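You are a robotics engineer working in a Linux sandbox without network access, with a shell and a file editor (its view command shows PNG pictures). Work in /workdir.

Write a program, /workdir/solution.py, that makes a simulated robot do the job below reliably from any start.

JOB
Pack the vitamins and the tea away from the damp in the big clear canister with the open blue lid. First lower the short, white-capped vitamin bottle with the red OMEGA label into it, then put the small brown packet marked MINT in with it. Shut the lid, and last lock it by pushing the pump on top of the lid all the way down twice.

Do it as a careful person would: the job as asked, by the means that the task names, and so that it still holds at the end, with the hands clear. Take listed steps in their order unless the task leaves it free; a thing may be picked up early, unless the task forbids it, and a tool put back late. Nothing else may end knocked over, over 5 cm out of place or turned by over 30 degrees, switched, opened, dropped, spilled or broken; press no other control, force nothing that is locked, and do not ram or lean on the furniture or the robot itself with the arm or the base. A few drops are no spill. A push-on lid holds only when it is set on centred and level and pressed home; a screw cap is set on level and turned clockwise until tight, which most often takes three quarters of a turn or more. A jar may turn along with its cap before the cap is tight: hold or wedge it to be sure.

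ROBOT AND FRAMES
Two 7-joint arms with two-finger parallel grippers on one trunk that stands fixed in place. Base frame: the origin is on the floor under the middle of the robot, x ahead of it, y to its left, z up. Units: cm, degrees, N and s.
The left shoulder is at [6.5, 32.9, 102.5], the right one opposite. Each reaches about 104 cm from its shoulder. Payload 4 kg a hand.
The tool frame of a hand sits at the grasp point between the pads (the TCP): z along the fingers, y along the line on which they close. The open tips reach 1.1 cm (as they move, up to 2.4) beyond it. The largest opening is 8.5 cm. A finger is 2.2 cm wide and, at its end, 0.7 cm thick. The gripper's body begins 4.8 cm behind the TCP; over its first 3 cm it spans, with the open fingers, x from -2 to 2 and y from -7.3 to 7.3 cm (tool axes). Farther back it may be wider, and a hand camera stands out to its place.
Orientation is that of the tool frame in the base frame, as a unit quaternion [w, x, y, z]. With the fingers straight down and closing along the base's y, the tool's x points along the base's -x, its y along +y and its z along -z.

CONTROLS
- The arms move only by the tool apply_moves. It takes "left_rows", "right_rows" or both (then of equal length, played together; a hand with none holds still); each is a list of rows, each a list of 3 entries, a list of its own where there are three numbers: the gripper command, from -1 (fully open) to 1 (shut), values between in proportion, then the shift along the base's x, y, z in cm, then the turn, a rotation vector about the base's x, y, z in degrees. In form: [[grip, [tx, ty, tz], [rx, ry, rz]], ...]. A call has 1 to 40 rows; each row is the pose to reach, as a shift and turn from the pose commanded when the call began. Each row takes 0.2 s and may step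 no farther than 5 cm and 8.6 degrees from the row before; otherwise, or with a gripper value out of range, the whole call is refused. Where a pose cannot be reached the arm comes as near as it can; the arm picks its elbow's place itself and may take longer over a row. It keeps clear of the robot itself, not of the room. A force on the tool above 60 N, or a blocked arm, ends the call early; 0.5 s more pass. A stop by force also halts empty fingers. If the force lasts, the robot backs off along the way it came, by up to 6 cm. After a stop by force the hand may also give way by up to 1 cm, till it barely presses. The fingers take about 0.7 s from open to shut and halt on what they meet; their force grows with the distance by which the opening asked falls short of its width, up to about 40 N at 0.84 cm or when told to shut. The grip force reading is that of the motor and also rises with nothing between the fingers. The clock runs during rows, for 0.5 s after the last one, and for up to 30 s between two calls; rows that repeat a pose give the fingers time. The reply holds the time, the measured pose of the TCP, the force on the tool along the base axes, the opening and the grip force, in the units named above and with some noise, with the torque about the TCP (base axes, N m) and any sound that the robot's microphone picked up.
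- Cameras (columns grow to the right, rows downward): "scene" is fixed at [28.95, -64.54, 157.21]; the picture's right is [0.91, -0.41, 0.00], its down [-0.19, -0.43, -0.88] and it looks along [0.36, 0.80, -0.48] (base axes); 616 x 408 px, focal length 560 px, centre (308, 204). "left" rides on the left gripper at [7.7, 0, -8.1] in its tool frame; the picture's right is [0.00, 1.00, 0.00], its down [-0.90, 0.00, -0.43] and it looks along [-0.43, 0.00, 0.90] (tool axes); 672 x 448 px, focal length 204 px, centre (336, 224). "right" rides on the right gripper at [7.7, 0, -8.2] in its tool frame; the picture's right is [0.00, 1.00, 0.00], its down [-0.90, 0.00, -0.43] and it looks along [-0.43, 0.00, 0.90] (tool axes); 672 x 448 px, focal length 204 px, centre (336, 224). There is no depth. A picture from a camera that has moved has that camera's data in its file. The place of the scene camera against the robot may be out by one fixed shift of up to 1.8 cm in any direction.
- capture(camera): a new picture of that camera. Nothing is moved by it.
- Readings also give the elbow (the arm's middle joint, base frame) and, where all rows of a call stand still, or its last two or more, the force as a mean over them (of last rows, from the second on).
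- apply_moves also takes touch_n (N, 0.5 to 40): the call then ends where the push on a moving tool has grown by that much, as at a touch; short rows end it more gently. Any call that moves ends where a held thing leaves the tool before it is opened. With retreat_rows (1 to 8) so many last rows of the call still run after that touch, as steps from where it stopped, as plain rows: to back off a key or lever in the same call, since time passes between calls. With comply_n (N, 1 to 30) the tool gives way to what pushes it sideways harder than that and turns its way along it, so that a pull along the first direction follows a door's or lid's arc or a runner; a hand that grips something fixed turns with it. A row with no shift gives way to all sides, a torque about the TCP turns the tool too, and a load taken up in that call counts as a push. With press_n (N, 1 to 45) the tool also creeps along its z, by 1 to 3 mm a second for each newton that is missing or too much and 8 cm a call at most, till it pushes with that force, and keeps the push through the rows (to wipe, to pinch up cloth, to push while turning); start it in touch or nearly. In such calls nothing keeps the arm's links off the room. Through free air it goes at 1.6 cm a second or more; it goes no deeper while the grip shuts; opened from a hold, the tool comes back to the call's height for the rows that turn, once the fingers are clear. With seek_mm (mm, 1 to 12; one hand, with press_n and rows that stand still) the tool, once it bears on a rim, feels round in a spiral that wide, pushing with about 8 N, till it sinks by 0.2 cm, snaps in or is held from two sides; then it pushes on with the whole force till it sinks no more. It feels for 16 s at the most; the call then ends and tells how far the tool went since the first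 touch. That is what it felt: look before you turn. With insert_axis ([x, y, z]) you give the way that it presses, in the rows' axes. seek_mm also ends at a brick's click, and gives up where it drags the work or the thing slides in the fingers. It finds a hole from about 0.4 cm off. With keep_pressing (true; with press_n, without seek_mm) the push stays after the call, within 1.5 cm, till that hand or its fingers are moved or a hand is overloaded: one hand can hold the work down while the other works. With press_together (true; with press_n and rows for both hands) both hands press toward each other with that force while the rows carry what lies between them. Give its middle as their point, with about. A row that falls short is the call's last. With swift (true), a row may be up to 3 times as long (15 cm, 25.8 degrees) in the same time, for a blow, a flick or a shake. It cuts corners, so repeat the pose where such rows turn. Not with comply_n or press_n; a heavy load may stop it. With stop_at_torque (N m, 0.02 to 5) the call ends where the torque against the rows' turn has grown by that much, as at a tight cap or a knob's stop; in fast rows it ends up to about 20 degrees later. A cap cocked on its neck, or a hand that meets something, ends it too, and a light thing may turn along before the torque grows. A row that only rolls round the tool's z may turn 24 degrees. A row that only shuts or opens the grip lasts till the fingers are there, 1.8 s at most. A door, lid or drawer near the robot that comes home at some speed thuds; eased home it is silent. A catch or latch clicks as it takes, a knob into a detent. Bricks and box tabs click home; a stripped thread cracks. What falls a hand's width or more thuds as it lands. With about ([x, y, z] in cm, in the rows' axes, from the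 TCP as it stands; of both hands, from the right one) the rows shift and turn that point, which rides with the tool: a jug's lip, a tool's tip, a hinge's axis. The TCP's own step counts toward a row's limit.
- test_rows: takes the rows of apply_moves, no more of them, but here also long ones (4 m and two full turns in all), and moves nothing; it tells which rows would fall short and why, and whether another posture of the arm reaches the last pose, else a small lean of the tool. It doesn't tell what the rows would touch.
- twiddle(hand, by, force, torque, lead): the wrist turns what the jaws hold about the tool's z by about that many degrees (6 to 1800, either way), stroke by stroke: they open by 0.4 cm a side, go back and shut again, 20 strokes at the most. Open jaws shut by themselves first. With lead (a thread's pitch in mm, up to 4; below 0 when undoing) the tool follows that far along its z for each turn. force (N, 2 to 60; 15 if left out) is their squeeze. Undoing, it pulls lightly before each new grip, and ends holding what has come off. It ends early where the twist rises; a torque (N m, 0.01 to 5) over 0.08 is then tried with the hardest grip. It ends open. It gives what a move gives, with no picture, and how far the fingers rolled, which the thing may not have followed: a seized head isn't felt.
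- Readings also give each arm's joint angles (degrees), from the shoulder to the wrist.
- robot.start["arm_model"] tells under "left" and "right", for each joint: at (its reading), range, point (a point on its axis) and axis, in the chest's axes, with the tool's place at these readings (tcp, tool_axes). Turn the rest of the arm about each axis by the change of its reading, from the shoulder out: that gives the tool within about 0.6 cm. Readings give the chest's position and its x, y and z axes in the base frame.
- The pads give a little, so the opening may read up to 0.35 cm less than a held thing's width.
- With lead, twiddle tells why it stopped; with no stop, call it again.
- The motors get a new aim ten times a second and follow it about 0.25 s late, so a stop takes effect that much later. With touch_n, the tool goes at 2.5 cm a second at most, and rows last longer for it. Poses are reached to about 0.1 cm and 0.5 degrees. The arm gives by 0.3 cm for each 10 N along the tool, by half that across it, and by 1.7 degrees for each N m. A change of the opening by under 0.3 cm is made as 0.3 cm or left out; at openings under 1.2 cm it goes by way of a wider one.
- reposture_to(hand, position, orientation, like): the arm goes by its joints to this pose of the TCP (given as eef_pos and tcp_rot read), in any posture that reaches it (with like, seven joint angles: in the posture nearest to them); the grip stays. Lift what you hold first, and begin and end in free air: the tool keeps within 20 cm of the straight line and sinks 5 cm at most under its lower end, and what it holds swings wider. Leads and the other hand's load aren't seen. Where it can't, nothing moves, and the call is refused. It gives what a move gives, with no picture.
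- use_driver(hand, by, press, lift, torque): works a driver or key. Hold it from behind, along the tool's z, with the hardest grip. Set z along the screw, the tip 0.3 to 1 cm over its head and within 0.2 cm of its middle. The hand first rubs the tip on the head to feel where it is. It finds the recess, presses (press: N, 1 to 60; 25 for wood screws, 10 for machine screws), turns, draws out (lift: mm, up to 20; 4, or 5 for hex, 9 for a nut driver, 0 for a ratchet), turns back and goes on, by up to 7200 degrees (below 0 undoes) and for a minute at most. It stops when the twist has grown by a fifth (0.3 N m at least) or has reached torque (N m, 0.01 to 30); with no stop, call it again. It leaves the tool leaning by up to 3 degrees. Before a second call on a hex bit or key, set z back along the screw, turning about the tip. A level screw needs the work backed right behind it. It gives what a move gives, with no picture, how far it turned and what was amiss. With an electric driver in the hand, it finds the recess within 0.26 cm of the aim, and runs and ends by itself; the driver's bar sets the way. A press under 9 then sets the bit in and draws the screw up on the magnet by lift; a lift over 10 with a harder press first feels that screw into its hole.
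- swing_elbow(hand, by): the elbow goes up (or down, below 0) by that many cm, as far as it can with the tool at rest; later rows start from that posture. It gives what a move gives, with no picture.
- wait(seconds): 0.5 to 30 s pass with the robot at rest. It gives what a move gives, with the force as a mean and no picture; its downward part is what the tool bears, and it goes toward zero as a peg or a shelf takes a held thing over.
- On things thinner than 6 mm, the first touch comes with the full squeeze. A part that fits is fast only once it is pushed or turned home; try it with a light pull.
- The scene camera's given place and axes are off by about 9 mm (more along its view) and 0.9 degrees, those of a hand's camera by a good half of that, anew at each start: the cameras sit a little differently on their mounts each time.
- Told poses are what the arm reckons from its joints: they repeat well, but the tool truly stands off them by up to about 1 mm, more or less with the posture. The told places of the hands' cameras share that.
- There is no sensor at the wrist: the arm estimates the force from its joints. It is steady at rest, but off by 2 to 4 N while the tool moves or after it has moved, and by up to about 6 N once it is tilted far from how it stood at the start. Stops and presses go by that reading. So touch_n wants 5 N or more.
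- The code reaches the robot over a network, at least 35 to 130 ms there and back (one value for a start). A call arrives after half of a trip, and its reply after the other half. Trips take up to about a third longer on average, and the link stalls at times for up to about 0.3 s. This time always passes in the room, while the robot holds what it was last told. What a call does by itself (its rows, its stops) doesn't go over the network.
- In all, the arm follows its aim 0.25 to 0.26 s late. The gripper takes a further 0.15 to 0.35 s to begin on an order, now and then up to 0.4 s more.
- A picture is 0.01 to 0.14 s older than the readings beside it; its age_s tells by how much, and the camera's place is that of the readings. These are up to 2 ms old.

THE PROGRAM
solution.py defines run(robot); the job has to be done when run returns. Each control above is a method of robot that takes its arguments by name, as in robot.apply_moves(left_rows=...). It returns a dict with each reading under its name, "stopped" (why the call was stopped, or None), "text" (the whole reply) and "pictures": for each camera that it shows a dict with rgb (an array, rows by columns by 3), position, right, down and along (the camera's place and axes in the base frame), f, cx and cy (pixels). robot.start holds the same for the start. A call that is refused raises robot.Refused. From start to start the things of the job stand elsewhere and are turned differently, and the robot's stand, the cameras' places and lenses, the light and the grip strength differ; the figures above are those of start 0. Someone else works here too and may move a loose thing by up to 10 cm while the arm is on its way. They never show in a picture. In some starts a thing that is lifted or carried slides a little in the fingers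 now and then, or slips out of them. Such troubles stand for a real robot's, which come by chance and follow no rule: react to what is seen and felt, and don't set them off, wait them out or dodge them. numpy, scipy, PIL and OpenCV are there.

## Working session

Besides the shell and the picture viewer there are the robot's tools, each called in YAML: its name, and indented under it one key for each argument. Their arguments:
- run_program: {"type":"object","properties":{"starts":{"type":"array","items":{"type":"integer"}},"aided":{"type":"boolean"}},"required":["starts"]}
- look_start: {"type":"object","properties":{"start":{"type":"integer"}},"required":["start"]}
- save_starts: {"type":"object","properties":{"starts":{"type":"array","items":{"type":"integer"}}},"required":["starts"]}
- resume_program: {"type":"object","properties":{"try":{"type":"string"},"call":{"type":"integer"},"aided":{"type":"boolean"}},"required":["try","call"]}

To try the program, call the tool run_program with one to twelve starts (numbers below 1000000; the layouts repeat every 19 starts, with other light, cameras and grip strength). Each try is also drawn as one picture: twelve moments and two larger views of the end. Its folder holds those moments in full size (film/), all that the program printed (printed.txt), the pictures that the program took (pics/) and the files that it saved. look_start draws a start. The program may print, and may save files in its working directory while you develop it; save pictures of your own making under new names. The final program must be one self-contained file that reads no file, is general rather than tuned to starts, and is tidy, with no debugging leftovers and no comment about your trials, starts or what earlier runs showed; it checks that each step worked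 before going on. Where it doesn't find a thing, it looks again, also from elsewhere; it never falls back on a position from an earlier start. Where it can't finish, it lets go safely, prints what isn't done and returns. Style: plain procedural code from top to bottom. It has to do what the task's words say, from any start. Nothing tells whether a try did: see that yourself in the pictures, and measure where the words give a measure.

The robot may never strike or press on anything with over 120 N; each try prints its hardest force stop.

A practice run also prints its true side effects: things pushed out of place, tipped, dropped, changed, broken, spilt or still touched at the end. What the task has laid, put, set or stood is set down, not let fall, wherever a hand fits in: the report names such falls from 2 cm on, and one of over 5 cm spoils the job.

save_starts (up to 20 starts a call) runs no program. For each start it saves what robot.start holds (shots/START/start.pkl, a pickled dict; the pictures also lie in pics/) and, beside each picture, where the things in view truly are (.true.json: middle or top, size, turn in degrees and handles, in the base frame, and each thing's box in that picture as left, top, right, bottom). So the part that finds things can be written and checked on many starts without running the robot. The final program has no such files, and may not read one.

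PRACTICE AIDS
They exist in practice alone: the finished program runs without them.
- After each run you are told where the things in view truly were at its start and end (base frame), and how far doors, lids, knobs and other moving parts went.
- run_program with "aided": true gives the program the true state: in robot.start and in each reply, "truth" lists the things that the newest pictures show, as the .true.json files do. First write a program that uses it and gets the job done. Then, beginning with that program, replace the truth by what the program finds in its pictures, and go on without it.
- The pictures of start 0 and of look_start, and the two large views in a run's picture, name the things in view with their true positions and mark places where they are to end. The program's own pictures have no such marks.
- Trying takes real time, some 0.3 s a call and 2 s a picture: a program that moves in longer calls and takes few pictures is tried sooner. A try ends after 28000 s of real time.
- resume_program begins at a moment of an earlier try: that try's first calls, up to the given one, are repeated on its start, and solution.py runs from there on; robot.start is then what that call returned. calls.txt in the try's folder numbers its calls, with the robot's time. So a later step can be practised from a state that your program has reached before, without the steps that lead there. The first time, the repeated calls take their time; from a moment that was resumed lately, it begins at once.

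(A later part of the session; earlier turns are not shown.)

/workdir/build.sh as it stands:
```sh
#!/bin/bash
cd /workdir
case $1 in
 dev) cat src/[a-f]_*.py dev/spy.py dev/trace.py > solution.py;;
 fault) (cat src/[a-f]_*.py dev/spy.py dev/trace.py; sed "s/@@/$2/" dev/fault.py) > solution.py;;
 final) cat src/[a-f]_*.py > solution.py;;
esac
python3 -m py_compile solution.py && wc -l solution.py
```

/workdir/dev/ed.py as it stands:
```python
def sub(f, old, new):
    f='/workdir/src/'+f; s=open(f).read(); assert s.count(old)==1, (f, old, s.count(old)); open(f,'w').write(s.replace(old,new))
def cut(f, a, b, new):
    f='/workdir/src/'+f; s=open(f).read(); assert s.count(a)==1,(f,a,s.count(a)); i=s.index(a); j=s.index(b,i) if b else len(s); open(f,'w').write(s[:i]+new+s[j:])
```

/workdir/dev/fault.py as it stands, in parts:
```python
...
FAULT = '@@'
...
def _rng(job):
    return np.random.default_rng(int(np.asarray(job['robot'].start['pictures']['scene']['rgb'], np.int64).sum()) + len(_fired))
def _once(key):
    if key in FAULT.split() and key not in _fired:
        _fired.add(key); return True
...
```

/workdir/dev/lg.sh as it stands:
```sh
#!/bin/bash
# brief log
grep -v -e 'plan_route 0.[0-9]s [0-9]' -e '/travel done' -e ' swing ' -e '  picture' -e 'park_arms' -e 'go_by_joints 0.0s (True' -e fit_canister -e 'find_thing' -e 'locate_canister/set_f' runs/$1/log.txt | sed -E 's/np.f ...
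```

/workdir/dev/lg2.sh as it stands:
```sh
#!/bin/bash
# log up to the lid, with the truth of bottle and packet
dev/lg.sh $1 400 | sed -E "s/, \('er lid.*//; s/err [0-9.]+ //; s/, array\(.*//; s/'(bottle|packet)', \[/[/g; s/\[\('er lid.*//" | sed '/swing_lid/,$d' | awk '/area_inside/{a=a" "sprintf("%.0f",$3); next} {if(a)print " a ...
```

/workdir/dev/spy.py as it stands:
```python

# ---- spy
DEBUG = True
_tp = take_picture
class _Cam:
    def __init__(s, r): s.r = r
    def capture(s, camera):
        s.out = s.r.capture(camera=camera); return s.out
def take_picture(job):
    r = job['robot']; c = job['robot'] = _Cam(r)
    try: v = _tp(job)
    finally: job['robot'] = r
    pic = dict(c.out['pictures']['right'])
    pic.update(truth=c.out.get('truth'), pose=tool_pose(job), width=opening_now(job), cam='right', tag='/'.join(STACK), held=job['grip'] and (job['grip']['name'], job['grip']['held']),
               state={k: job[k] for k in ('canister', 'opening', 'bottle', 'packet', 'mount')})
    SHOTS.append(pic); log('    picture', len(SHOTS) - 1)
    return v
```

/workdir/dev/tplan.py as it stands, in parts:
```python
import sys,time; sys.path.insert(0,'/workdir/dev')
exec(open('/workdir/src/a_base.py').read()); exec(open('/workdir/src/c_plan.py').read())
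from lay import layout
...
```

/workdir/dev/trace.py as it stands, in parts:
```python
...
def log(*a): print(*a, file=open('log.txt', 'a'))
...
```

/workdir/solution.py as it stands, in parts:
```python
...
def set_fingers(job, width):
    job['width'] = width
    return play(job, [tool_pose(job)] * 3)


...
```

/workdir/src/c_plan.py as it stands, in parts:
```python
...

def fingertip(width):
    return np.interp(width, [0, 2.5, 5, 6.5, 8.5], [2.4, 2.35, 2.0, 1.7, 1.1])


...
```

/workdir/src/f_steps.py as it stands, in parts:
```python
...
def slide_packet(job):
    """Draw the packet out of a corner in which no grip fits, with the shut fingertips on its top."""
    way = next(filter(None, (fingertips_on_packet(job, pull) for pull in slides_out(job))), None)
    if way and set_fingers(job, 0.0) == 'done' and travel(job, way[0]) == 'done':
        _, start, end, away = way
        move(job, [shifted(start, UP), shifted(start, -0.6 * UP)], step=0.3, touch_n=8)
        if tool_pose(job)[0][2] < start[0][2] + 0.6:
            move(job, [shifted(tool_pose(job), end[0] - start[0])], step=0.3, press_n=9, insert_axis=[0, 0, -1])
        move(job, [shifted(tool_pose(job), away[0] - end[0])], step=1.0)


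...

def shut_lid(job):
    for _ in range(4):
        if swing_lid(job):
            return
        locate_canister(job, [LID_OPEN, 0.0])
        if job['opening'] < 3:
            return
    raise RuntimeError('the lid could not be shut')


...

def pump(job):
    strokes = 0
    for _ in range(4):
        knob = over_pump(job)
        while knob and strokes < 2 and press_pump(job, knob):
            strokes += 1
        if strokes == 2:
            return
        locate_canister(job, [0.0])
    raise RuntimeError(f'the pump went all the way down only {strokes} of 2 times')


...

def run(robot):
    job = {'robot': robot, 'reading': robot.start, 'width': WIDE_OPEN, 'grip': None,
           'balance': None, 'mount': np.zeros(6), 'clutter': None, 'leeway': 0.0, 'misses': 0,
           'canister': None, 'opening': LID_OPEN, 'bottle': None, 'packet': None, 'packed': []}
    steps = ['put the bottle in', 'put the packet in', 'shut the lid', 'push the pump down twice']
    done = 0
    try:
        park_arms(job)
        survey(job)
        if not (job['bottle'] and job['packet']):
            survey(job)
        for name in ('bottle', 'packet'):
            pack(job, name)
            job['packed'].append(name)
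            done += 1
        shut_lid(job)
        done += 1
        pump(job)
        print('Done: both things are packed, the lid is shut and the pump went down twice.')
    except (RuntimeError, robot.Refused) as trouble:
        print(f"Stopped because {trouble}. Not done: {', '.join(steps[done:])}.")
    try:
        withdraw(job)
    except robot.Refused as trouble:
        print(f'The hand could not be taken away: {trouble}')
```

run_program:
  starts: [114,1]
  aided: true

```text
start 114: the program ran to its end; ended at 243 s after 120 calls; force stops 0; side effects: none; picture: runs/028_start114/film.png
truly, at the start (base frame, cm): vitamin bottle middle [76.8, 20.9, 96.2], turned 94.0 degrees; vacuum canister top [64.5, -3.0, 91.5], turned -90.0 degrees; mint packet middle [65.3, 10.1, 92.2], turned -19.0 degrees; vacuum canister lid middle [74.5, -3.0, 111.5], turned to 100.0 degrees (shut 0.0, open 100.0); vacuum canister pump middle [81.6, -3.0, 110.0], slid to -0.0 (shut 0.0, open 2.5); vitamin bottle middle [60.2, 35.5, 97.5], turned -40.0 degrees; throat spray bottle middle [61.5, 30.0, 98.2], turned -40.0 degrees; fridge magnet middle [54.1, 55.5, 105.0], turned -90.0 degrees; fridge magnet middle [54.1, 58.0, 120.6], turned -90.0 degrees; vitamin bottle middle [64.0, 23.5, 97.7], turned -40.0 degrees; fridge magnet middle [54.1, 61.1, 115.4], turned -90.0 degrees; hob power key middle [65.1, -34.8, 91.6], slid to -0.0 (shut 0.0, open 0.2); fridge magnet middle [54.1, 63.6, 105.0], turned -90.0 degrees; hob minus key middle [65.1, -38.8, 91.6], slid to -0.0 (shut 0.0, open 0.2); fridge magnet middle [54.1, 53.8, 89.0], turned -90.0 degrees; hob plus key middle [65.1, -42.8, 91.6], slid to -0.0 (shut 0.0, open 0.2)
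truly, at the end (base frame, cm): vitamin bottle middle [63.8, 0.8, 96.6], turned 154.0 degrees; vacuum canister top [64.5, -3.0, 91.5], turned -90.0 degrees; mint packet middle [64.8, -4.9, 92.6], turned -80.0 degrees; vacuum canister lid middle [64.2, -3.0, 103.1], turned to -0.0 degrees (shut 0.0, open 100.0); vacuum canister pump middle [64.5, -3.0, 110.3], slid to -0.0 (shut 0.0, open 2.5); vacuum canister air release key middle [64.5, -7.5, 103.6], slid to -0.0 (shut 0.0, open 0.2); fridge magnet middle [54.1, 58.0, 120.6], turned -90.0 degrees; fridge magnet middle [54.1, 61.1, 115.4], turned -90.0 degrees; fridge magnet middle [54.1, 55.5, 105.0], turned -90.0 degrees; fridge magnet middle [54.1, 64.9, 121.2], turned -90.0 degrees; fridge magnet middle [54.1, 63.6, 105.0], turned -90.0 degrees; fridge magnet middle [54.1, 68.3, 113.8], turned -90.0 degrees; fridge magnet middle [54.1, 70.1, 121.1], turned -90.0 degrees; vacuum canister middle [65.2, -3.0, 96.9], turned -90.0 degrees; fridge magnet middle [54.1, 70.4, 105.0], turned -90.0 degrees; fridge magnet middle [54.1, 65.4, 97.0], turned -90.0 degrees
truly, parts that move: vacuum canister lid turns from 0 (shut) to 100 (open) degrees: 100 at the start, -0 to 100 on the way, -0 at the end; vacuum canister pump slides from 0 (shut) to 25 (open) mm: -0 at the start, -0 to 25 on the way, -0 at the end; hob power key slides from 0 (shut) to 2 (open) mm: -0 at the start, -0 to -0 on the way, -0 at the end; hob minus key slides from 0 (shut) to 2 (open) mm: -0 at the start, -0 to -0 on the way, -0 at the end; hob plus key slides from 0 (shut) to 2 (open) mm: -0 at the start, -0 to -0 on the way, -0 at the end; hob one zone key slides from 0 (shut) to 2 (open) mm: -0 at the start, -0 to -0 on the way, -0 at the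 end; soda maker seal slides from 0 (shut) to 12 (open) mm: 0 at the start, 0 to 0 on the way, 0 at the end; corner unit drawer slides from 0 (shut) to 450 (open) mm: 0 at the start, 0 to 0 on the way, 0 at the end
Done: both things are packed, the lid is shut and the pump went down twice.

start 1: the program ran to its end; ended at 257 s after 122 calls; force stops 0; side effects: none; picture: runs/028_start1/film.png
truly, at the start (base frame, cm): vitamin bottle middle [78.8, 12.2, 96.2], turned -40.0 degrees; vacuum canister top [64.5, -8.0, 91.5], turned -90.0 degrees; mint packet middle [63.4, 5.0, 92.2], turned -106.0 degrees; vacuum canister lid middle [74.5, -8.0, 111.5], turned to 100.0 degrees (shut 0.0, open 100.0); vacuum canister pump middle [81.6, -8.0, 110.0], slid to -0.0 (shut 0.0, open 2.5); fridge magnet middle [54.1, 50.5, 105.0], turned -90.0 degrees; fridge magnet middle [54.1, 53.0, 120.6], turned -90.0 degrees; vitamin bottle middle [60.2, 30.5, 97.5], turned -40.0 degrees; fridge magnet middle [54.1, 56.1, 115.4], turned -90.0 degrees; throat spray bottle middle [61.5, 25.0, 98.2], turned -40.0 degrees; fridge magnet middle [54.1, 58.6, 105.0], turned -90.0 degrees; fridge magnet middle [54.1, 48.8, 89.0], turned -90.0 degrees; vitamin bottle middle [64.0, 18.5, 97.7], turned -40.0 degrees; fridge magnet middle [54.1, 63.3, 113.8], turned -90.0 degrees; fridge magnet middle [54.1, 60.4, 97.0], turned -90.0 degrees; hob power key middle [65.1, -39.8, 91.6], slid to -0.0 (shut 0.0, open 0.2)
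truly, at the end (base frame, cm): vitamin bottle middle [64.5, -3.9, 96.6], turned 30.0 degrees; vacuum canister top [64.5, -8.0, 91.5], turned -90.0 degrees; mint packet middle [64.4, -9.2, 92.6], turned -178.0 degrees; vacuum canister lid middle [64.2, -8.0, 103.1], turned to -0.0 degrees (shut 0.0, open 100.0); vacuum canister pump middle [64.5, -8.0, 110.3], slid to -0.0 (shut 0.0, open 2.5); vacuum canister air release key middle [64.5, -12.5, 103.6], slid to -0.0 (shut 0.0, open 0.2); fridge magnet middle [54.1, 56.1, 115.4], turned -90.0 degrees; fridge magnet middle [54.1, 53.0, 120.6], turned -90.0 degrees; fridge magnet middle [54.1, 50.5, 105.0], turned -90.0 degrees; fridge magnet middle [54.1, 63.3, 113.8], turned -90.0 degrees; fridge magnet middle [54.1, 58.6, 105.0], turned -90.0 degrees; fridge magnet middle [54.1, 65.4, 105.0], turned -90.0 degrees; fridge magnet middle [54.1, 69.9, 113.1], turned -90.0 degrees; vacuum canister middle [65.3, -8.0, 96.9], turned -90.0 degrees; fridge magnet middle [54.1, 60.4, 97.0], turned -90.0 degrees; fridge door middle [57.6, 66.6, 125.2], turned to 0.0 degrees (shut 0.0, open 112.0)
truly, parts that move: vacuum canister lid turns from 0 (shut) to 100 (open) degrees: 100 at the start, -0 to 100 on the way, -0 at the end; vacuum canister pump slides from 0 (shut) to 25 (open) mm: -0 at the start, -0 to 25 on the way, -0 at the end; hob power key slides from 0 (shut) to 2 (open) mm: -0 at the start, -0 to -0 on the way, -0 at the end; hob minus key slides from 0 (shut) to 2 (open) mm: -0 at the start, -0 to -0 on the way, -0 at the end; hob plus key slides from 0 (shut) to 2 (open) mm: -0 at the start, -0 to -0 on the way, -0 at the end; fridge door turns from 0 (shut) to 112 (open) degrees: 0 at the start, 0 to 0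 on the way, 0 at the end; soda maker seal slides from 0 (shut) to 12 (open) mm: 0 at the start, 0 to 0 on the way, 0 at the end; corner unit drawer slides from 0 (shut) to 450 (open) mm: 0 at the start, 0 to 0 on the way, 0 at the end
Done: both things are packed, the lid is shut and the pump went down twice.
```

```bash
cd /workdir && dev/lg2.sh 028_start114 190 | grep -v 'locate_canister' | grep -v set_fingers | head -40; grep -B1 canister_still runs/028*/log.txt | grep fit_can | cut -c1-130
```

```text
 survey 12.0s [([64.4, -3.09, 90.85], 0, 1.0), ([76.77, 20.7, 95.95], -8, 1.0), ([65.33, 9.9, 91.96], 161, 1.0), (100.5)
 choose_grip 0.1s ('bottle', 'y40 t40', 40, 'room 1.31')
 still_there 0.0s ('bottle', True, ([76.82, 20.87, 95.94], -17, 1.0))
 61.1 pick_up done 5 [ 73.43 18.04 105.45] y40 t40 F [0.8, 0.6, 1.3] w 6.05 0.1 [([76.8, 20.9, 96.2], 0), ([65.3, 10.1, 92.2], 0)
 64.6 pick_up done 15 [ 76.66 20.69 100.45] y40 t40 F [0.3, 0.4, 1.2] w 6.05 0.0 [([76.8, 20.9, 96.2], 0), ([65.3, 10.1, 92.2], 0)
 67.8 pick_up done 4 [ 76.59 20.71 101.92] y40 t40 F [0.7, 0.4, 0.5] w 4.85 31.0 [([76.8, 20.9, 97.8], 0), ([65.3, 10.1, 92.2], 0)
 pick_up 0.3s True
 canister_still_there 0.0s True
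 75.6 lower_in done 2 [ 63.76 0.5 113.53] y100 t40 F [-0.3, 0.5, 0.0] w 4.8 30.6 [([63.7, 0.7, 109.4], 0), ([65.3, 10.1, 92.2], 0)
 81.9 lower_in touch 28 [ 63.77 0.47 100.83] y101 t40 F [0.4, 0.6, 2.6] w 4.8 30.8 28 
 87.2 lower_in done 16 [ 63.75 0.56 113.46] y100 t40 F [-0.8, 1.0, 0.3] w 5.53 0.0 [([63.8, 0.7, 96.6], 0), ([65.3, 10.1, 92.2], 0)
 lower_in 0.5s True
 still_there 0.0s ('bottle', True, ([63.95, 0.7, 96.37], 60, 1.0))
 FAULT belief packet [-1.73 6.09 0. ]
 choose_grip 0.7s ('packet', 'y74 t22', (0, 20, -1, 9), 'room 0.56')
 still_there 0.0s ('packet', False, ([63.6, 15.98, 91.96], 161, 1.0))
 pick_up 0.7s False
 survey 6.5s [([64.43, -3.14, 91.16], 0, 1.0), ([63.8, 0.6, 96.82], 12, 1.0), ([65.33, 9.87, 92.29], 161, 1.0), (100.3)
 choose_grip 0.3s ('packet', 'y-19 t50', (1, 50, -1, 0), 'room 1.22')
 still_there 0.0s ('packet', True, ([65.18, 10.11, 92.34], 161, 1.0))
 134.7 pick_up done 5 [58.09 12.47 97.96] y-19 t50 F [1.3, 0.4, 1.9] w 6.2 0.1 [([63.8, 0.7, 96.6], 0), ([65.3, 10.1, 92.2], 0)
 138.2 pick_up done 15 [62.86 10.93 93.81] y-18 t50 F [-0.3, 0.5, 1.3] w 6.2 0.0 [([63.8, 0.7, 96.6], 0), ([65.3, 10.1, 92.2], 0)
 141.3 pick_up done 4 [62.81 10.88 95.29] y-18 t50 F [0.0, -0.9, 1.0] w 4.88 30.8 [([63.8, 0.7, 96.6], 0), ([65.3, 10.0, 93.7], 0)
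 pick_up 0.5s True
 FAULT belief canister [-0.18 3.26 0. ]
 canister_still_there 0.0s False
 lower_in 0.6s False
 LOAD MOVED [0.52 0. 2.8 ] [0.3 0. 3.33] [ 0. -1.1 0. ]
 canister_still_there 0.0s True
 179.8 lower_in done 2 [ 64.72 -5.14 110.41] y-81 t12 F [-0.3, 0.1, 0.3] w 4.88 31.1 [([63.8, 0.7, 96.6], 0), ([65.5, -5.5, 107.6], 49)
 185.5 lower_in done 26 [64.81 -5.05 97.99] y-80 t6 F [-0.4, -0.7, 0.6] w 4.88 30.3 [([63.8, 0.7, 96.6], 0), ([65.0, -5.7, 95.1], 44)
 190.8 lower_in done 16 [ 64.73 -5.05 110.43] y-81 t12 F [0.4, 0.1, 0.8] w 5.6 0.1 [([63.8, 0.8, 96.6], 0), ([64.8, -4.9, 92.6], 0)
 lower_in 0.3s True
 still_there 0.0s ('packet', True, ([64.78, -5.36, 94.71], 99, 0.71))
 canister_still_there 0.0s True
runs/028_start1/log.txt-    fit_canister 0.0s (([64.37, -8.01, 90.94], 0, 1.0), np.float64(100.2), array([0.98]))
runs/028_start1/log.txt-    fit_canister 0.0s (([61.99, -5.82, 90.84], 0, 1.0), np.float64(99.8), array([0.18]))
runs/028_start1/log.txt-    fit_canister 0.0s (([64.29, -7.88, 90.87], 0, 1.0), np.float64(99.8), array([1.]))
runs/028_start1/log.txt-    fit_canister 0.0s (([64.5, -7.69, 91.06], 0, 1.0), np.float64(100.1), array([0.98]))
runs/028_start1/log.txt-    fit_canister 0.0s (([64.23, -7.95, 90.77], 0, 1.0), np.float64(0.4), array([0.93]))
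runs/028_start114/log.txt-    fit_canister 0.0s (([64.43, -3.08, 90.83], 0, 1.0), np.float64(100.5), array([1.]))
runs/028_start114/log.txt-    fit_canister 0.0s (([65.06, 0.08, 91.23], 0, 1.0), np.float64(100.3), array([0.14]))
runs/028_start114/log.txt-    fit_canister 0.0s (([64.28, -2.99, 91.08], 0, 1.0), np.float64(100.2), array([0.94]))
runs/028_start114/log.txt-    fit_canister 0.0s (([64.29, -2.84, 90.89], 1, 1.0), np.float64(100.2), array([0.97]))
runs/028_start114/log.txt-    fit_canister 0.0s (([64.49, -3.19, 91.01], 0, 1.0), np.float64(-1.2), array([0.82]))
```

```bash
cd /workdir && cat >> dev/fault.py <<'EOF'
_pu2 = pick_up
def pick_up(job, name):
    global slides_out
    if name == 'packet' and _once('pocket'):
        r = _rng(job); keep = slides_out
        def slides_out(job):
            return [np.r_[(job['canister'][0] + (r.uniform(5.5, 8.5), r.uniform(10.3, 11.5), 0) - job['packet'][0])[:2], 0] for _ in range(20)]
        job['leeway'] = 0.3; log('  FAULT pocket'); slide_packet(job); slides_out = keep
        return False
    return _pu2(job, name)
EOF
./build.sh fault pocket
```

```text
1505 solution.py
```

run_program:
  starts: [1,3,8]
  aided: true

```text
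start 1: the program ran to its end; ended at 300 s after 134 calls; force stops 0; side effects: none; picture: runs/029_start1/film.png
truly, at the start (base frame, cm): vitamin bottle middle [78.8, 12.2, 96.2], turned -40.0 degrees; vacuum canister top [64.5, -8.0, 91.5], turned -90.0 degrees; mint packet middle [63.4, 5.0, 92.2], turned -106.0 degrees; vacuum canister lid middle [74.5, -8.0, 111.5], turned to 100.0 degrees (shut 0.0, open 100.0); vacuum canister pump middle [81.6, -8.0, 110.0], slid to -0.0 (shut 0.0, open 2.5); fridge magnet middle [54.1, 50.5, 105.0], turned -90.0 degrees; fridge magnet middle [54.1, 53.0, 120.6], turned -90.0 degrees; vitamin bottle middle [60.2, 30.5, 97.5], turned -40.0 degrees; fridge magnet middle [54.1, 56.1, 115.4], turned -90.0 degrees; throat spray bottle middle [61.5, 25.0, 98.2], turned -40.0 degrees; fridge magnet middle [54.1, 58.6, 105.0], turned -90.0 degrees; fridge magnet middle [54.1, 48.8, 89.0], turned -90.0 degrees; vitamin bottle middle [64.0, 18.5, 97.7], turned -40.0 degrees; fridge magnet middle [54.1, 63.3, 113.8], turned -90.0 degrees; fridge magnet middle [54.1, 60.4, 97.0], turned -90.0 degrees; hob power key middle [65.1, -39.8, 91.6], slid to -0.0 (shut 0.0, open 0.2)
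truly, at the end (base frame, cm): vitamin bottle middle [64.4, -4.0, 96.6], turned 30.0 degrees; vacuum canister top [64.5, -8.0, 91.5], turned -90.0 degrees; mint packet middle [64.3, -9.4, 92.6], turned -178.0 degrees; vacuum canister lid middle [64.2, -8.0, 103.1], turned to -0.0 degrees (shut 0.0, open 100.0); vacuum canister pump middle [64.5, -8.0, 110.3], slid to -0.0 (shut 0.0, open 2.5); vacuum canister air release key middle [64.5, -12.5, 103.6], slid to -0.0 (shut 0.0, open 0.2); fridge magnet middle [54.1, 56.1, 115.4], turned -90.0 degrees; fridge magnet middle [54.1, 53.0, 120.6], turned -90.0 degrees; fridge magnet middle [54.1, 50.5, 105.0], turned -90.0 degrees; fridge magnet middle [54.1, 63.3, 113.8], turned -90.0 degrees; fridge magnet middle [54.1, 58.6, 105.0], turned -90.0 degrees; fridge magnet middle [54.1, 65.4, 105.0], turned -90.0 degrees; fridge magnet middle [54.1, 69.9, 113.1], turned -90.0 degrees; vacuum canister middle [65.2, -8.0, 96.9], turned -90.0 degrees; fridge magnet middle [54.1, 60.4, 97.0], turned -90.0 degrees; fridge door middle [57.6, 66.6, 125.2], turned to 0.0 degrees (shut 0.0, open 112.0)
truly, parts that move: vacuum canister lid turns from 0 (shut) to 100 (open) degrees: 100 at the start, -0 to 100 on the way, -0 at the end; vacuum canister pump slides from 0 (shut) to 25 (open) mm: -0 at the start, -0 to 25 on the way, -0 at the end; hob power key slides from 0 (shut) to 2 (open) mm: -0 at the start, -0 to -0 on the way, -0 at the end; hob minus key slides from 0 (shut) to 2 (open) mm: -0 at the start, -0 to -0 on the way, -0 at the end; hob plus key slides from 0 (shut) to 2 (open) mm: -0 at the start, -0 to -0 on the way, -0 at the end; fridge door turns from 0 (shut) to 112 (open) degrees: 0 at the start, 0 to 0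 on the way, 0 at the end; soda maker seal slides from 0 (shut) to 12 (open) mm: 0 at the start, 0 to 0 on the way, 0 at the end; corner unit drawer slides from 0 (shut) to 450 (open) mm: 0 at the start, 0 to 0 on the way, 0 at the end
Done: both things are packed, the lid is shut and the pump went down twice.

start 3: the program ran to its end; ended at 298 s after 132 calls; force stops 0; side effects: none; picture: runs/029_start3/film.png
truly, at the start (base frame, cm): vitamin bottle middle [73.8, 17.2, 96.2], turned -40.0 degrees; vacuum canister top [59.5, -3.0, 91.5], turned -90.0 degrees; mint packet middle [61.1, 10.0, 92.2], turned -103.0 degrees; vacuum canister lid middle [69.5, -3.0, 111.5], turned to 100.0 degrees (shut 0.0, open 100.0); vacuum canister pump middle [76.6, -3.0, 110.0], slid to -0.0 (shut 0.0, open 2.5); vitamin bottle middle [55.2, 35.5, 97.5], turned -40.0 degrees; throat spray bottle middle [56.5, 30.0, 98.2], turned -40.0 degrees; fridge magnet middle [49.1, 55.5, 105.0], turned -90.0 degrees; vitamin bottle middle [59.0, 23.5, 97.7], turned -40.0 degrees; fridge magnet middle [49.1, 61.1, 115.4], turned -90.0 degrees; hob power key middle [60.1, -34.8, 91.6], slid to -0.0 (shut 0.0, open 0.2); hob minus key middle [60.1, -38.8, 91.6], slid to -0.0 (shut 0.0, open 0.2); hob plus key middle [60.1, -42.8, 91.6], slid to -0.0 (shut 0.0, open 0.2); fridge magnet middle [49.1, 63.6, 105.0], turned -90.0 degrees; fridge magnet middle [49.1, 53.8, 89.0], turned -90.0 degrees; vitamin bottle middle [62.8, 18.5, 96.5], turned -40.0 degrees
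truly, at the end (base frame, cm): vitamin bottle middle [59.5, 0.8, 96.6], turned 28.0 degrees; vacuum canister top [59.5, -3.0, 91.5], turned -90.0 degrees; mint packet middle [59.5, -4.7, 92.6], turned 179.0 degrees; vacuum canister lid middle [59.2, -3.0, 103.1], turned to -0.0 degrees (shut 0.0, open 100.0); vacuum canister pump middle [59.5, -3.0, 110.3], slid to -0.0 (shut 0.0, open 2.5); vacuum canister air release key middle [59.5, -7.5, 103.6], slid to -0.0 (shut 0.0, open 0.2); fridge magnet middle [49.1, 58.0, 120.6], turned -90.0 degrees; fridge magnet middle [49.1, 61.1, 115.4], turned -90.0 degrees; fridge magnet middle [49.1, 55.5, 105.0], turned -90.0 degrees; fridge magnet middle [49.1, 64.9, 121.2], turned -90.0 degrees; fridge magnet middle [49.1, 63.6, 105.0], turned -90.0 degrees; fridge magnet middle [49.1, 68.3, 113.8], turned -90.0 degrees; fridge magnet middle [49.1, 70.1, 121.1], turned -90.0 degrees; vacuum canister middle [60.3, -3.0, 96.9], turned -90.0 degrees; fridge magnet middle [49.1, 70.4, 105.0], turned -90.0 degrees; fridge magnet middle [49.1, 65.4, 97.0], turned -90.0 degrees
truly, parts that move: vacuum canister lid turns from 0 (shut) to 100 (open) degrees: 100 at the start, -0 to 100 on the way, -0 at the end; vacuum canister pump slides from 0 (shut) to 25 (open) mm: -0 at the start, -0 to 25 on the way, -0 at the end; hob power key slides from 0 (shut) to 2 (open) mm: -0 at the start, -0 to -0 on the way, -0 at the end; hob minus key slides from 0 (shut) to 2 (open) mm: -0 at the start, -0 to -0 on the way, -0 at the end; hob plus key slides from 0 (shut) to 2 (open) mm: -0 at the start, -0 to -0 on the way, -0 at the end; fridge door turns from 0 (shut) to 112 (open) degrees: 0 at the start, 0 to 0 on the way, 0 at the end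; soda maker seal slides from 0 (shut) to 12 (open) mm: 0 at the start, 0 to 0 on the way, 0 at the end; corner unit drawer slides from 0 (shut) to 450 (open) mm: 0 at the start, 0 to 0 on the way, 0 at the end
Done: both things are packed, the lid is shut and the pump went down twice.

start 8: the program ran to its end; ended at 232 s after 105 calls; force stops 0; side effects: none; picture: runs/029_start8/film.png
truly, at the start (base frame, cm): vitamin bottle middle [73.8, 12.2, 96.2], turned -40.0 degrees; vacuum canister top [59.5, -8.0, 91.5], turned -90.0 degrees; mint packet middle [60.2, 5.1, 92.2], turned 157.0 degrees; vacuum canister lid middle [69.5, -8.0, 111.5], turned to 100.0 degrees (shut 0.0, open 100.0); vacuum canister pump middle [76.6, -8.0, 110.0], slid to -0.0 (shut 0.0, open 2.5); fridge magnet middle [49.1, 50.5, 105.0], turned -90.0 degrees; vitamin bottle middle [55.2, 30.5, 97.5], turned -40.0 degrees; fridge magnet middle [49.1, 53.0, 120.6], turned -90.0 degrees; fridge magnet middle [49.1, 56.1, 115.4], turned -90.0 degrees; throat spray bottle middle [56.5, 25.0, 98.2], turned -40.0 degrees; fridge magnet middle [49.1, 58.6, 105.0], turned -90.0 degrees; fridge magnet middle [49.1, 59.9, 121.2], turned -90.0 degrees; vitamin bottle middle [59.0, 18.5, 97.7], turned -40.0 degrees; fridge magnet middle [49.1, 48.8, 89.0], turned -90.0 degrees; hob power key middle [60.1, -39.8, 91.6], slid to -0.0 (shut 0.0, open 0.2); fridge magnet middle [49.1, 63.3, 113.8], turned -90.0 degrees
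truly, at the end (base frame, cm): vitamin bottle middle [59.6, -4.2, 96.6], turned 25.0 degrees; vacuum canister top [59.5, -8.0, 91.5], turned -90.0 degrees; mint packet middle [59.6, -11.2, 92.6], turned -89.0 degrees; vacuum canister lid middle [59.2, -8.0, 103.1], turned to -0.0 degrees (shut 0.0, open 100.0); vacuum canister pump middle [59.5, -8.0, 110.3], slid to -0.0 (shut 0.0, open 2.5); fridge magnet middle [49.1, 56.1, 115.4], turned -90.0 degrees; fridge magnet middle [49.1, 53.0, 120.6], turned -90.0 degrees; vacuum canister air release key middle [59.5, -12.5, 103.6], slid to -0.0 (shut 0.0, open 0.2); fridge magnet middle [49.1, 59.9, 121.2], turned -90.0 degrees; fridge magnet middle [49.1, 50.5, 105.0], turned -90.0 degrees; fridge magnet middle [49.1, 63.3, 113.8], turned -90.0 degrees; fridge magnet middle [49.1, 58.6, 105.0], turned -90.0 degrees; fridge magnet middle [49.1, 65.1, 121.1], turned -90.0 degrees; fridge magnet middle [49.1, 65.4, 105.0], turned -90.0 degrees; fridge magnet middle [49.1, 69.9, 113.1], turned -90.0 degrees; fridge magnet middle [49.1, 70.9, 120.3], turned -90.0 degrees
truly, parts that move: vacuum canister lid turns from 0 (shut) to 100 (open) degrees: 100 at the start, -0 to 100 on the way, -0 at the end; vacuum canister pump slides from 0 (shut) to 25 (open) mm: -0 at the start, -0 to 25 on the way, -0 at the end; hob power key slides from 0 (shut) to 2 (open) mm: -0 at the start, -0 to -0 on the way, -0 at the end; hob minus key slides from 0 (shut) to 2 (open) mm: -0 at the start, -0 to -0 on the way, -0 at the end; hob plus key slides from 0 (shut) to 2 (open) mm: -0 at the start, -0 to -0 on the way, -0 at the end; soda maker seal slides from 0 (shut) to 12 (open) mm: 0 at the start, 0 to 0 on the way, 0 at the end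; corner unit drawer slides from 0 (shut) to 450 (open) mm: 0 at the start, 0 to 0 on the way, 0 at the end; vacuum canister air release key slides from 0 (shut) to 2 (open) mm: -0 at the start, -0 to -0 on the way, -0 at the end
Done: both things are packed, the lid is shut and the pump went down twice.
```

```bash
cd /workdir && for r in 1 3 8; do echo == $r; dev/lg2.sh 029_start$r 190 | grep -e 'slide_packet' -e "choose_grip.*packet" -e FAULT | grep -v set_fingers | sed -E 's/w 0.0 [0-9.]+//'; done
```

```text
== 1
 FAULT pocket
 99.5 slide_packet done 21 [63.24 4.42 95.84] y-81 t40 F [-0.7, 0.6, 6.2]  [([64.5, -4.0, 96.6], 0), ([63.4, 5.0, 92.2], 0)
 106.2 slide_packet done 31 [71.81 3.01 95.82] y-81 t40 F [-8.1, 0.1, 10.5]  [([64.5, -4.0, 96.6], 0), ([71.9, 3.6, 92.2], 0)
 108.2 slide_packet done 7 [69.75 3.41 99.32] y-81 t40 F [-0.6, 0.4, -2.6]  [([64.5, -4.0, 96.6], 0), ([71.7, 3.5, 92.2], 0)
 slide_packet 0.2s None
 167.8 pick_up/slide_packet done 21 [70.29 3.27 95.94] y-79 t30 F [-1.8, 0.4, 5.8]  [([64.5, -4.0, 96.6], 0), ([71.7, 3.5, 92.2], 0)
 174.8 pick_up/slide_packet done 32 [62.04 5.61 95.91] y-79 t31 F [3.8, -0.1, 9.1]  [([64.5, -4.0, 96.6], 0), ([63.6, 5.8, 92.2], 0)
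 176.8 pick_up/slide_packet done 7 [59.91 6.03 99.76] y-79 t30 F [-0.9, 0.2, -0.6]  [([64.5, -4.0, 96.6], 0), ([62.9, 5.9, 92.2], 0)
 slide_packet 5.5s None
 choose_grip 1.6s ('packet', 'y-16 t30', (0, 30, -1, 0), 'room 1.50')
== 3
 FAULT pocket
 101.3 slide_packet done 21 [61.42 9.17 96.03] y-94 t30 F [-2.7, 0.8, 9.3]  [([59.5, 0.8, 96.6], 0), ([61.1, 10.0, 92.2], 0)
 105.7 slide_packet done 19 [65.92 6.9 96.02] y-93 t30 F [-7.0, 4.7, 8.0]  [([59.5, 0.8, 96.6], 0), ([65.5, 7.8, 92.2], 0)
 107.7 slide_packet done 7 [ 64.54 7.62 100.12] y-93 t30 F [-3.1, 1.5, 2.3]  [([59.5, 0.8, 96.6], 0), ([65.4, 7.8, 92.2], 0)
 slide_packet 0.2s None
 166.9 pick_up/slide_packet done 21 [64.65 7.56 96.04] y-92 t20 F [-3.7, -1.1, 8.8]  [([59.5, 0.8, 96.6], 0), ([65.4, 7.8, 92.2], 0)
 173.7 pick_up/slide_packet done 31 [57.22 12. 96.04] y-92 t21 F [1.3, -0.8, 7.9]  [([59.5, 0.8, 96.6], 0), ([58.0, 12.2, 92.2], 0)
 175.6 pick_up/slide_packet done 6 [ 55.89 12.63 100.22] y-92 t20 F [-1.7, 2.4, 2.0]  [([59.5, 0.8, 96.6], 0), ([57.7, 12.2, 92.2], 0)
 slide_packet 5.8s None
 choose_grip 1.6s ('packet', 'y-11 t20', (0, 20, -1, 0), 'room 1.50')
== 8
 FAULT pocket
 99.0 slide_packet touch 21 [61.24 5.51 96.02] y48 t30 F [-0.8, -0.7, 1.8]  21 
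 104.9 slide_packet done 27 [68.44 4.03 96.01] y48 t30 F [-6.0, -0.1, 9.4]  [([59.6, -4.2, 96.6], 0), ([67.3, 3.7, 92.2], 0)
 106.9 slide_packet done 7 [66.91 4.37 99.95] y48 t30 F [-0.4, 0.3, -0.4]  [([59.6, -4.2, 96.6], 0), ([67.2, 3.6, 92.2], 0)
 slide_packet 0.2s None
 choose_grip 0.3s ('packet', 'y-18 t31', (1, 30, 1, 9), 'room 0.51')
```

```bash
cd /workdir/dev && python3 - <<'EOF'
from ed import *
sub('f_steps.py', "def shut_lid(job):\n", 'def shut_lid(job):\n    """Swing the lid down, looking anew whenever a try fails."""\n')
sub('f_steps.py', "def pump(job):\n", 'def pump(job):\n    """Push the pump until it has reached its stop twice."""\n')
sub('f_steps.py', "def run(robot):\n", 'def run(robot):\n    """Do the job. What is known of the robot and the things is kept in the dict job."""\n')
sub('f_steps.py', "    if way and set_fingers(job, 0.0)", "    if way and set_fingers(job, 0.0)")
sub('c_plan.py', "def fingertip(width):\n", 'def fingertip(width):\n    """How far the fingertips reach beyond the grasp point at an opening."""\n')
EOF
cd .. && ./build.sh final && awk 'length>120{print FNR": "length}' solution.py; grep -n '#' solution.py | cut -c1-170; grep -n -i -e 'truth' -e 'open(' -e 'debug' -e 'print(' solution.py; grep -c '' solution.py; python3 - <<'EOF'
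s=open('/workdir/solution.py').read()
import re
print([s[:m.start()].count('\n') for m in re.finditer(r'\n\n\n\n',s)], repr(s[-60:]))
EOF
cp solution.py final_v2.py; cp -r src src_bak5
```

```text
1384 solution.py
15:# The robot.
23:# Where to look from: the camera's place, and the tool's yaw and tilt.
29:# The things. The canister's frame stands under its middle, with x toward the hinge.
38:BOTTLE_PARTS = [(2.5, 1.7, 7.4), (2.37, 8.55, 10.4), (2.5, 0.1, 1.7)]  # label, cap, foot: radius, from, to
41:CELL = 0.3  # the grid of the map of all else that stands on the counter
44:# ---------------------------------------------------------------- geometry
139:# ---------------------------------------------------------------- pictures
241:# ---------------------------------------------------------------- outlines
343:# ---------------------------------------------------------------- finding things
504:    # The near edge of a plain top hardly shows, so it is taken to be nearly as high as the far one.
511:# ---------------------------------------------------------------- room for the hand
674:# ---------------------------------------------------------------- choosing grips
878:        on_counter = way[-1][0][0] > job['canister'][0][0] - 3  # about as far from its edge as the canister
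908:# ---------------------------------------------------------------- moving
984:        # With the upper arm near upright, a straight move can wind the shoulder up against its stop.
1009:# ---------------------------------------------------------------- looking about
1136:# ---------------------------------------------------------------- the job
1151:    for leeway in (0.0, 0.3, 0.6, 0.9):  # the map of other things errs on the large side
1210:        # The knuckles have met the wall: take the thing again and open higher up.
1261:            # It shows through the mouth but rests in no usual way: take it to lie across the floor.
1378:        print('Done: both things are packed, the lid is shut and the pump went down twice.')
1380:        print(f"Stopped because {trouble}. Not done: {', '.join(steps[done:])}.")
1384:        print(f'The hand could not be taken away: {trouble}')
1384
[] "      print(f'The hand could not be taken away: {trouble}')\n"
```

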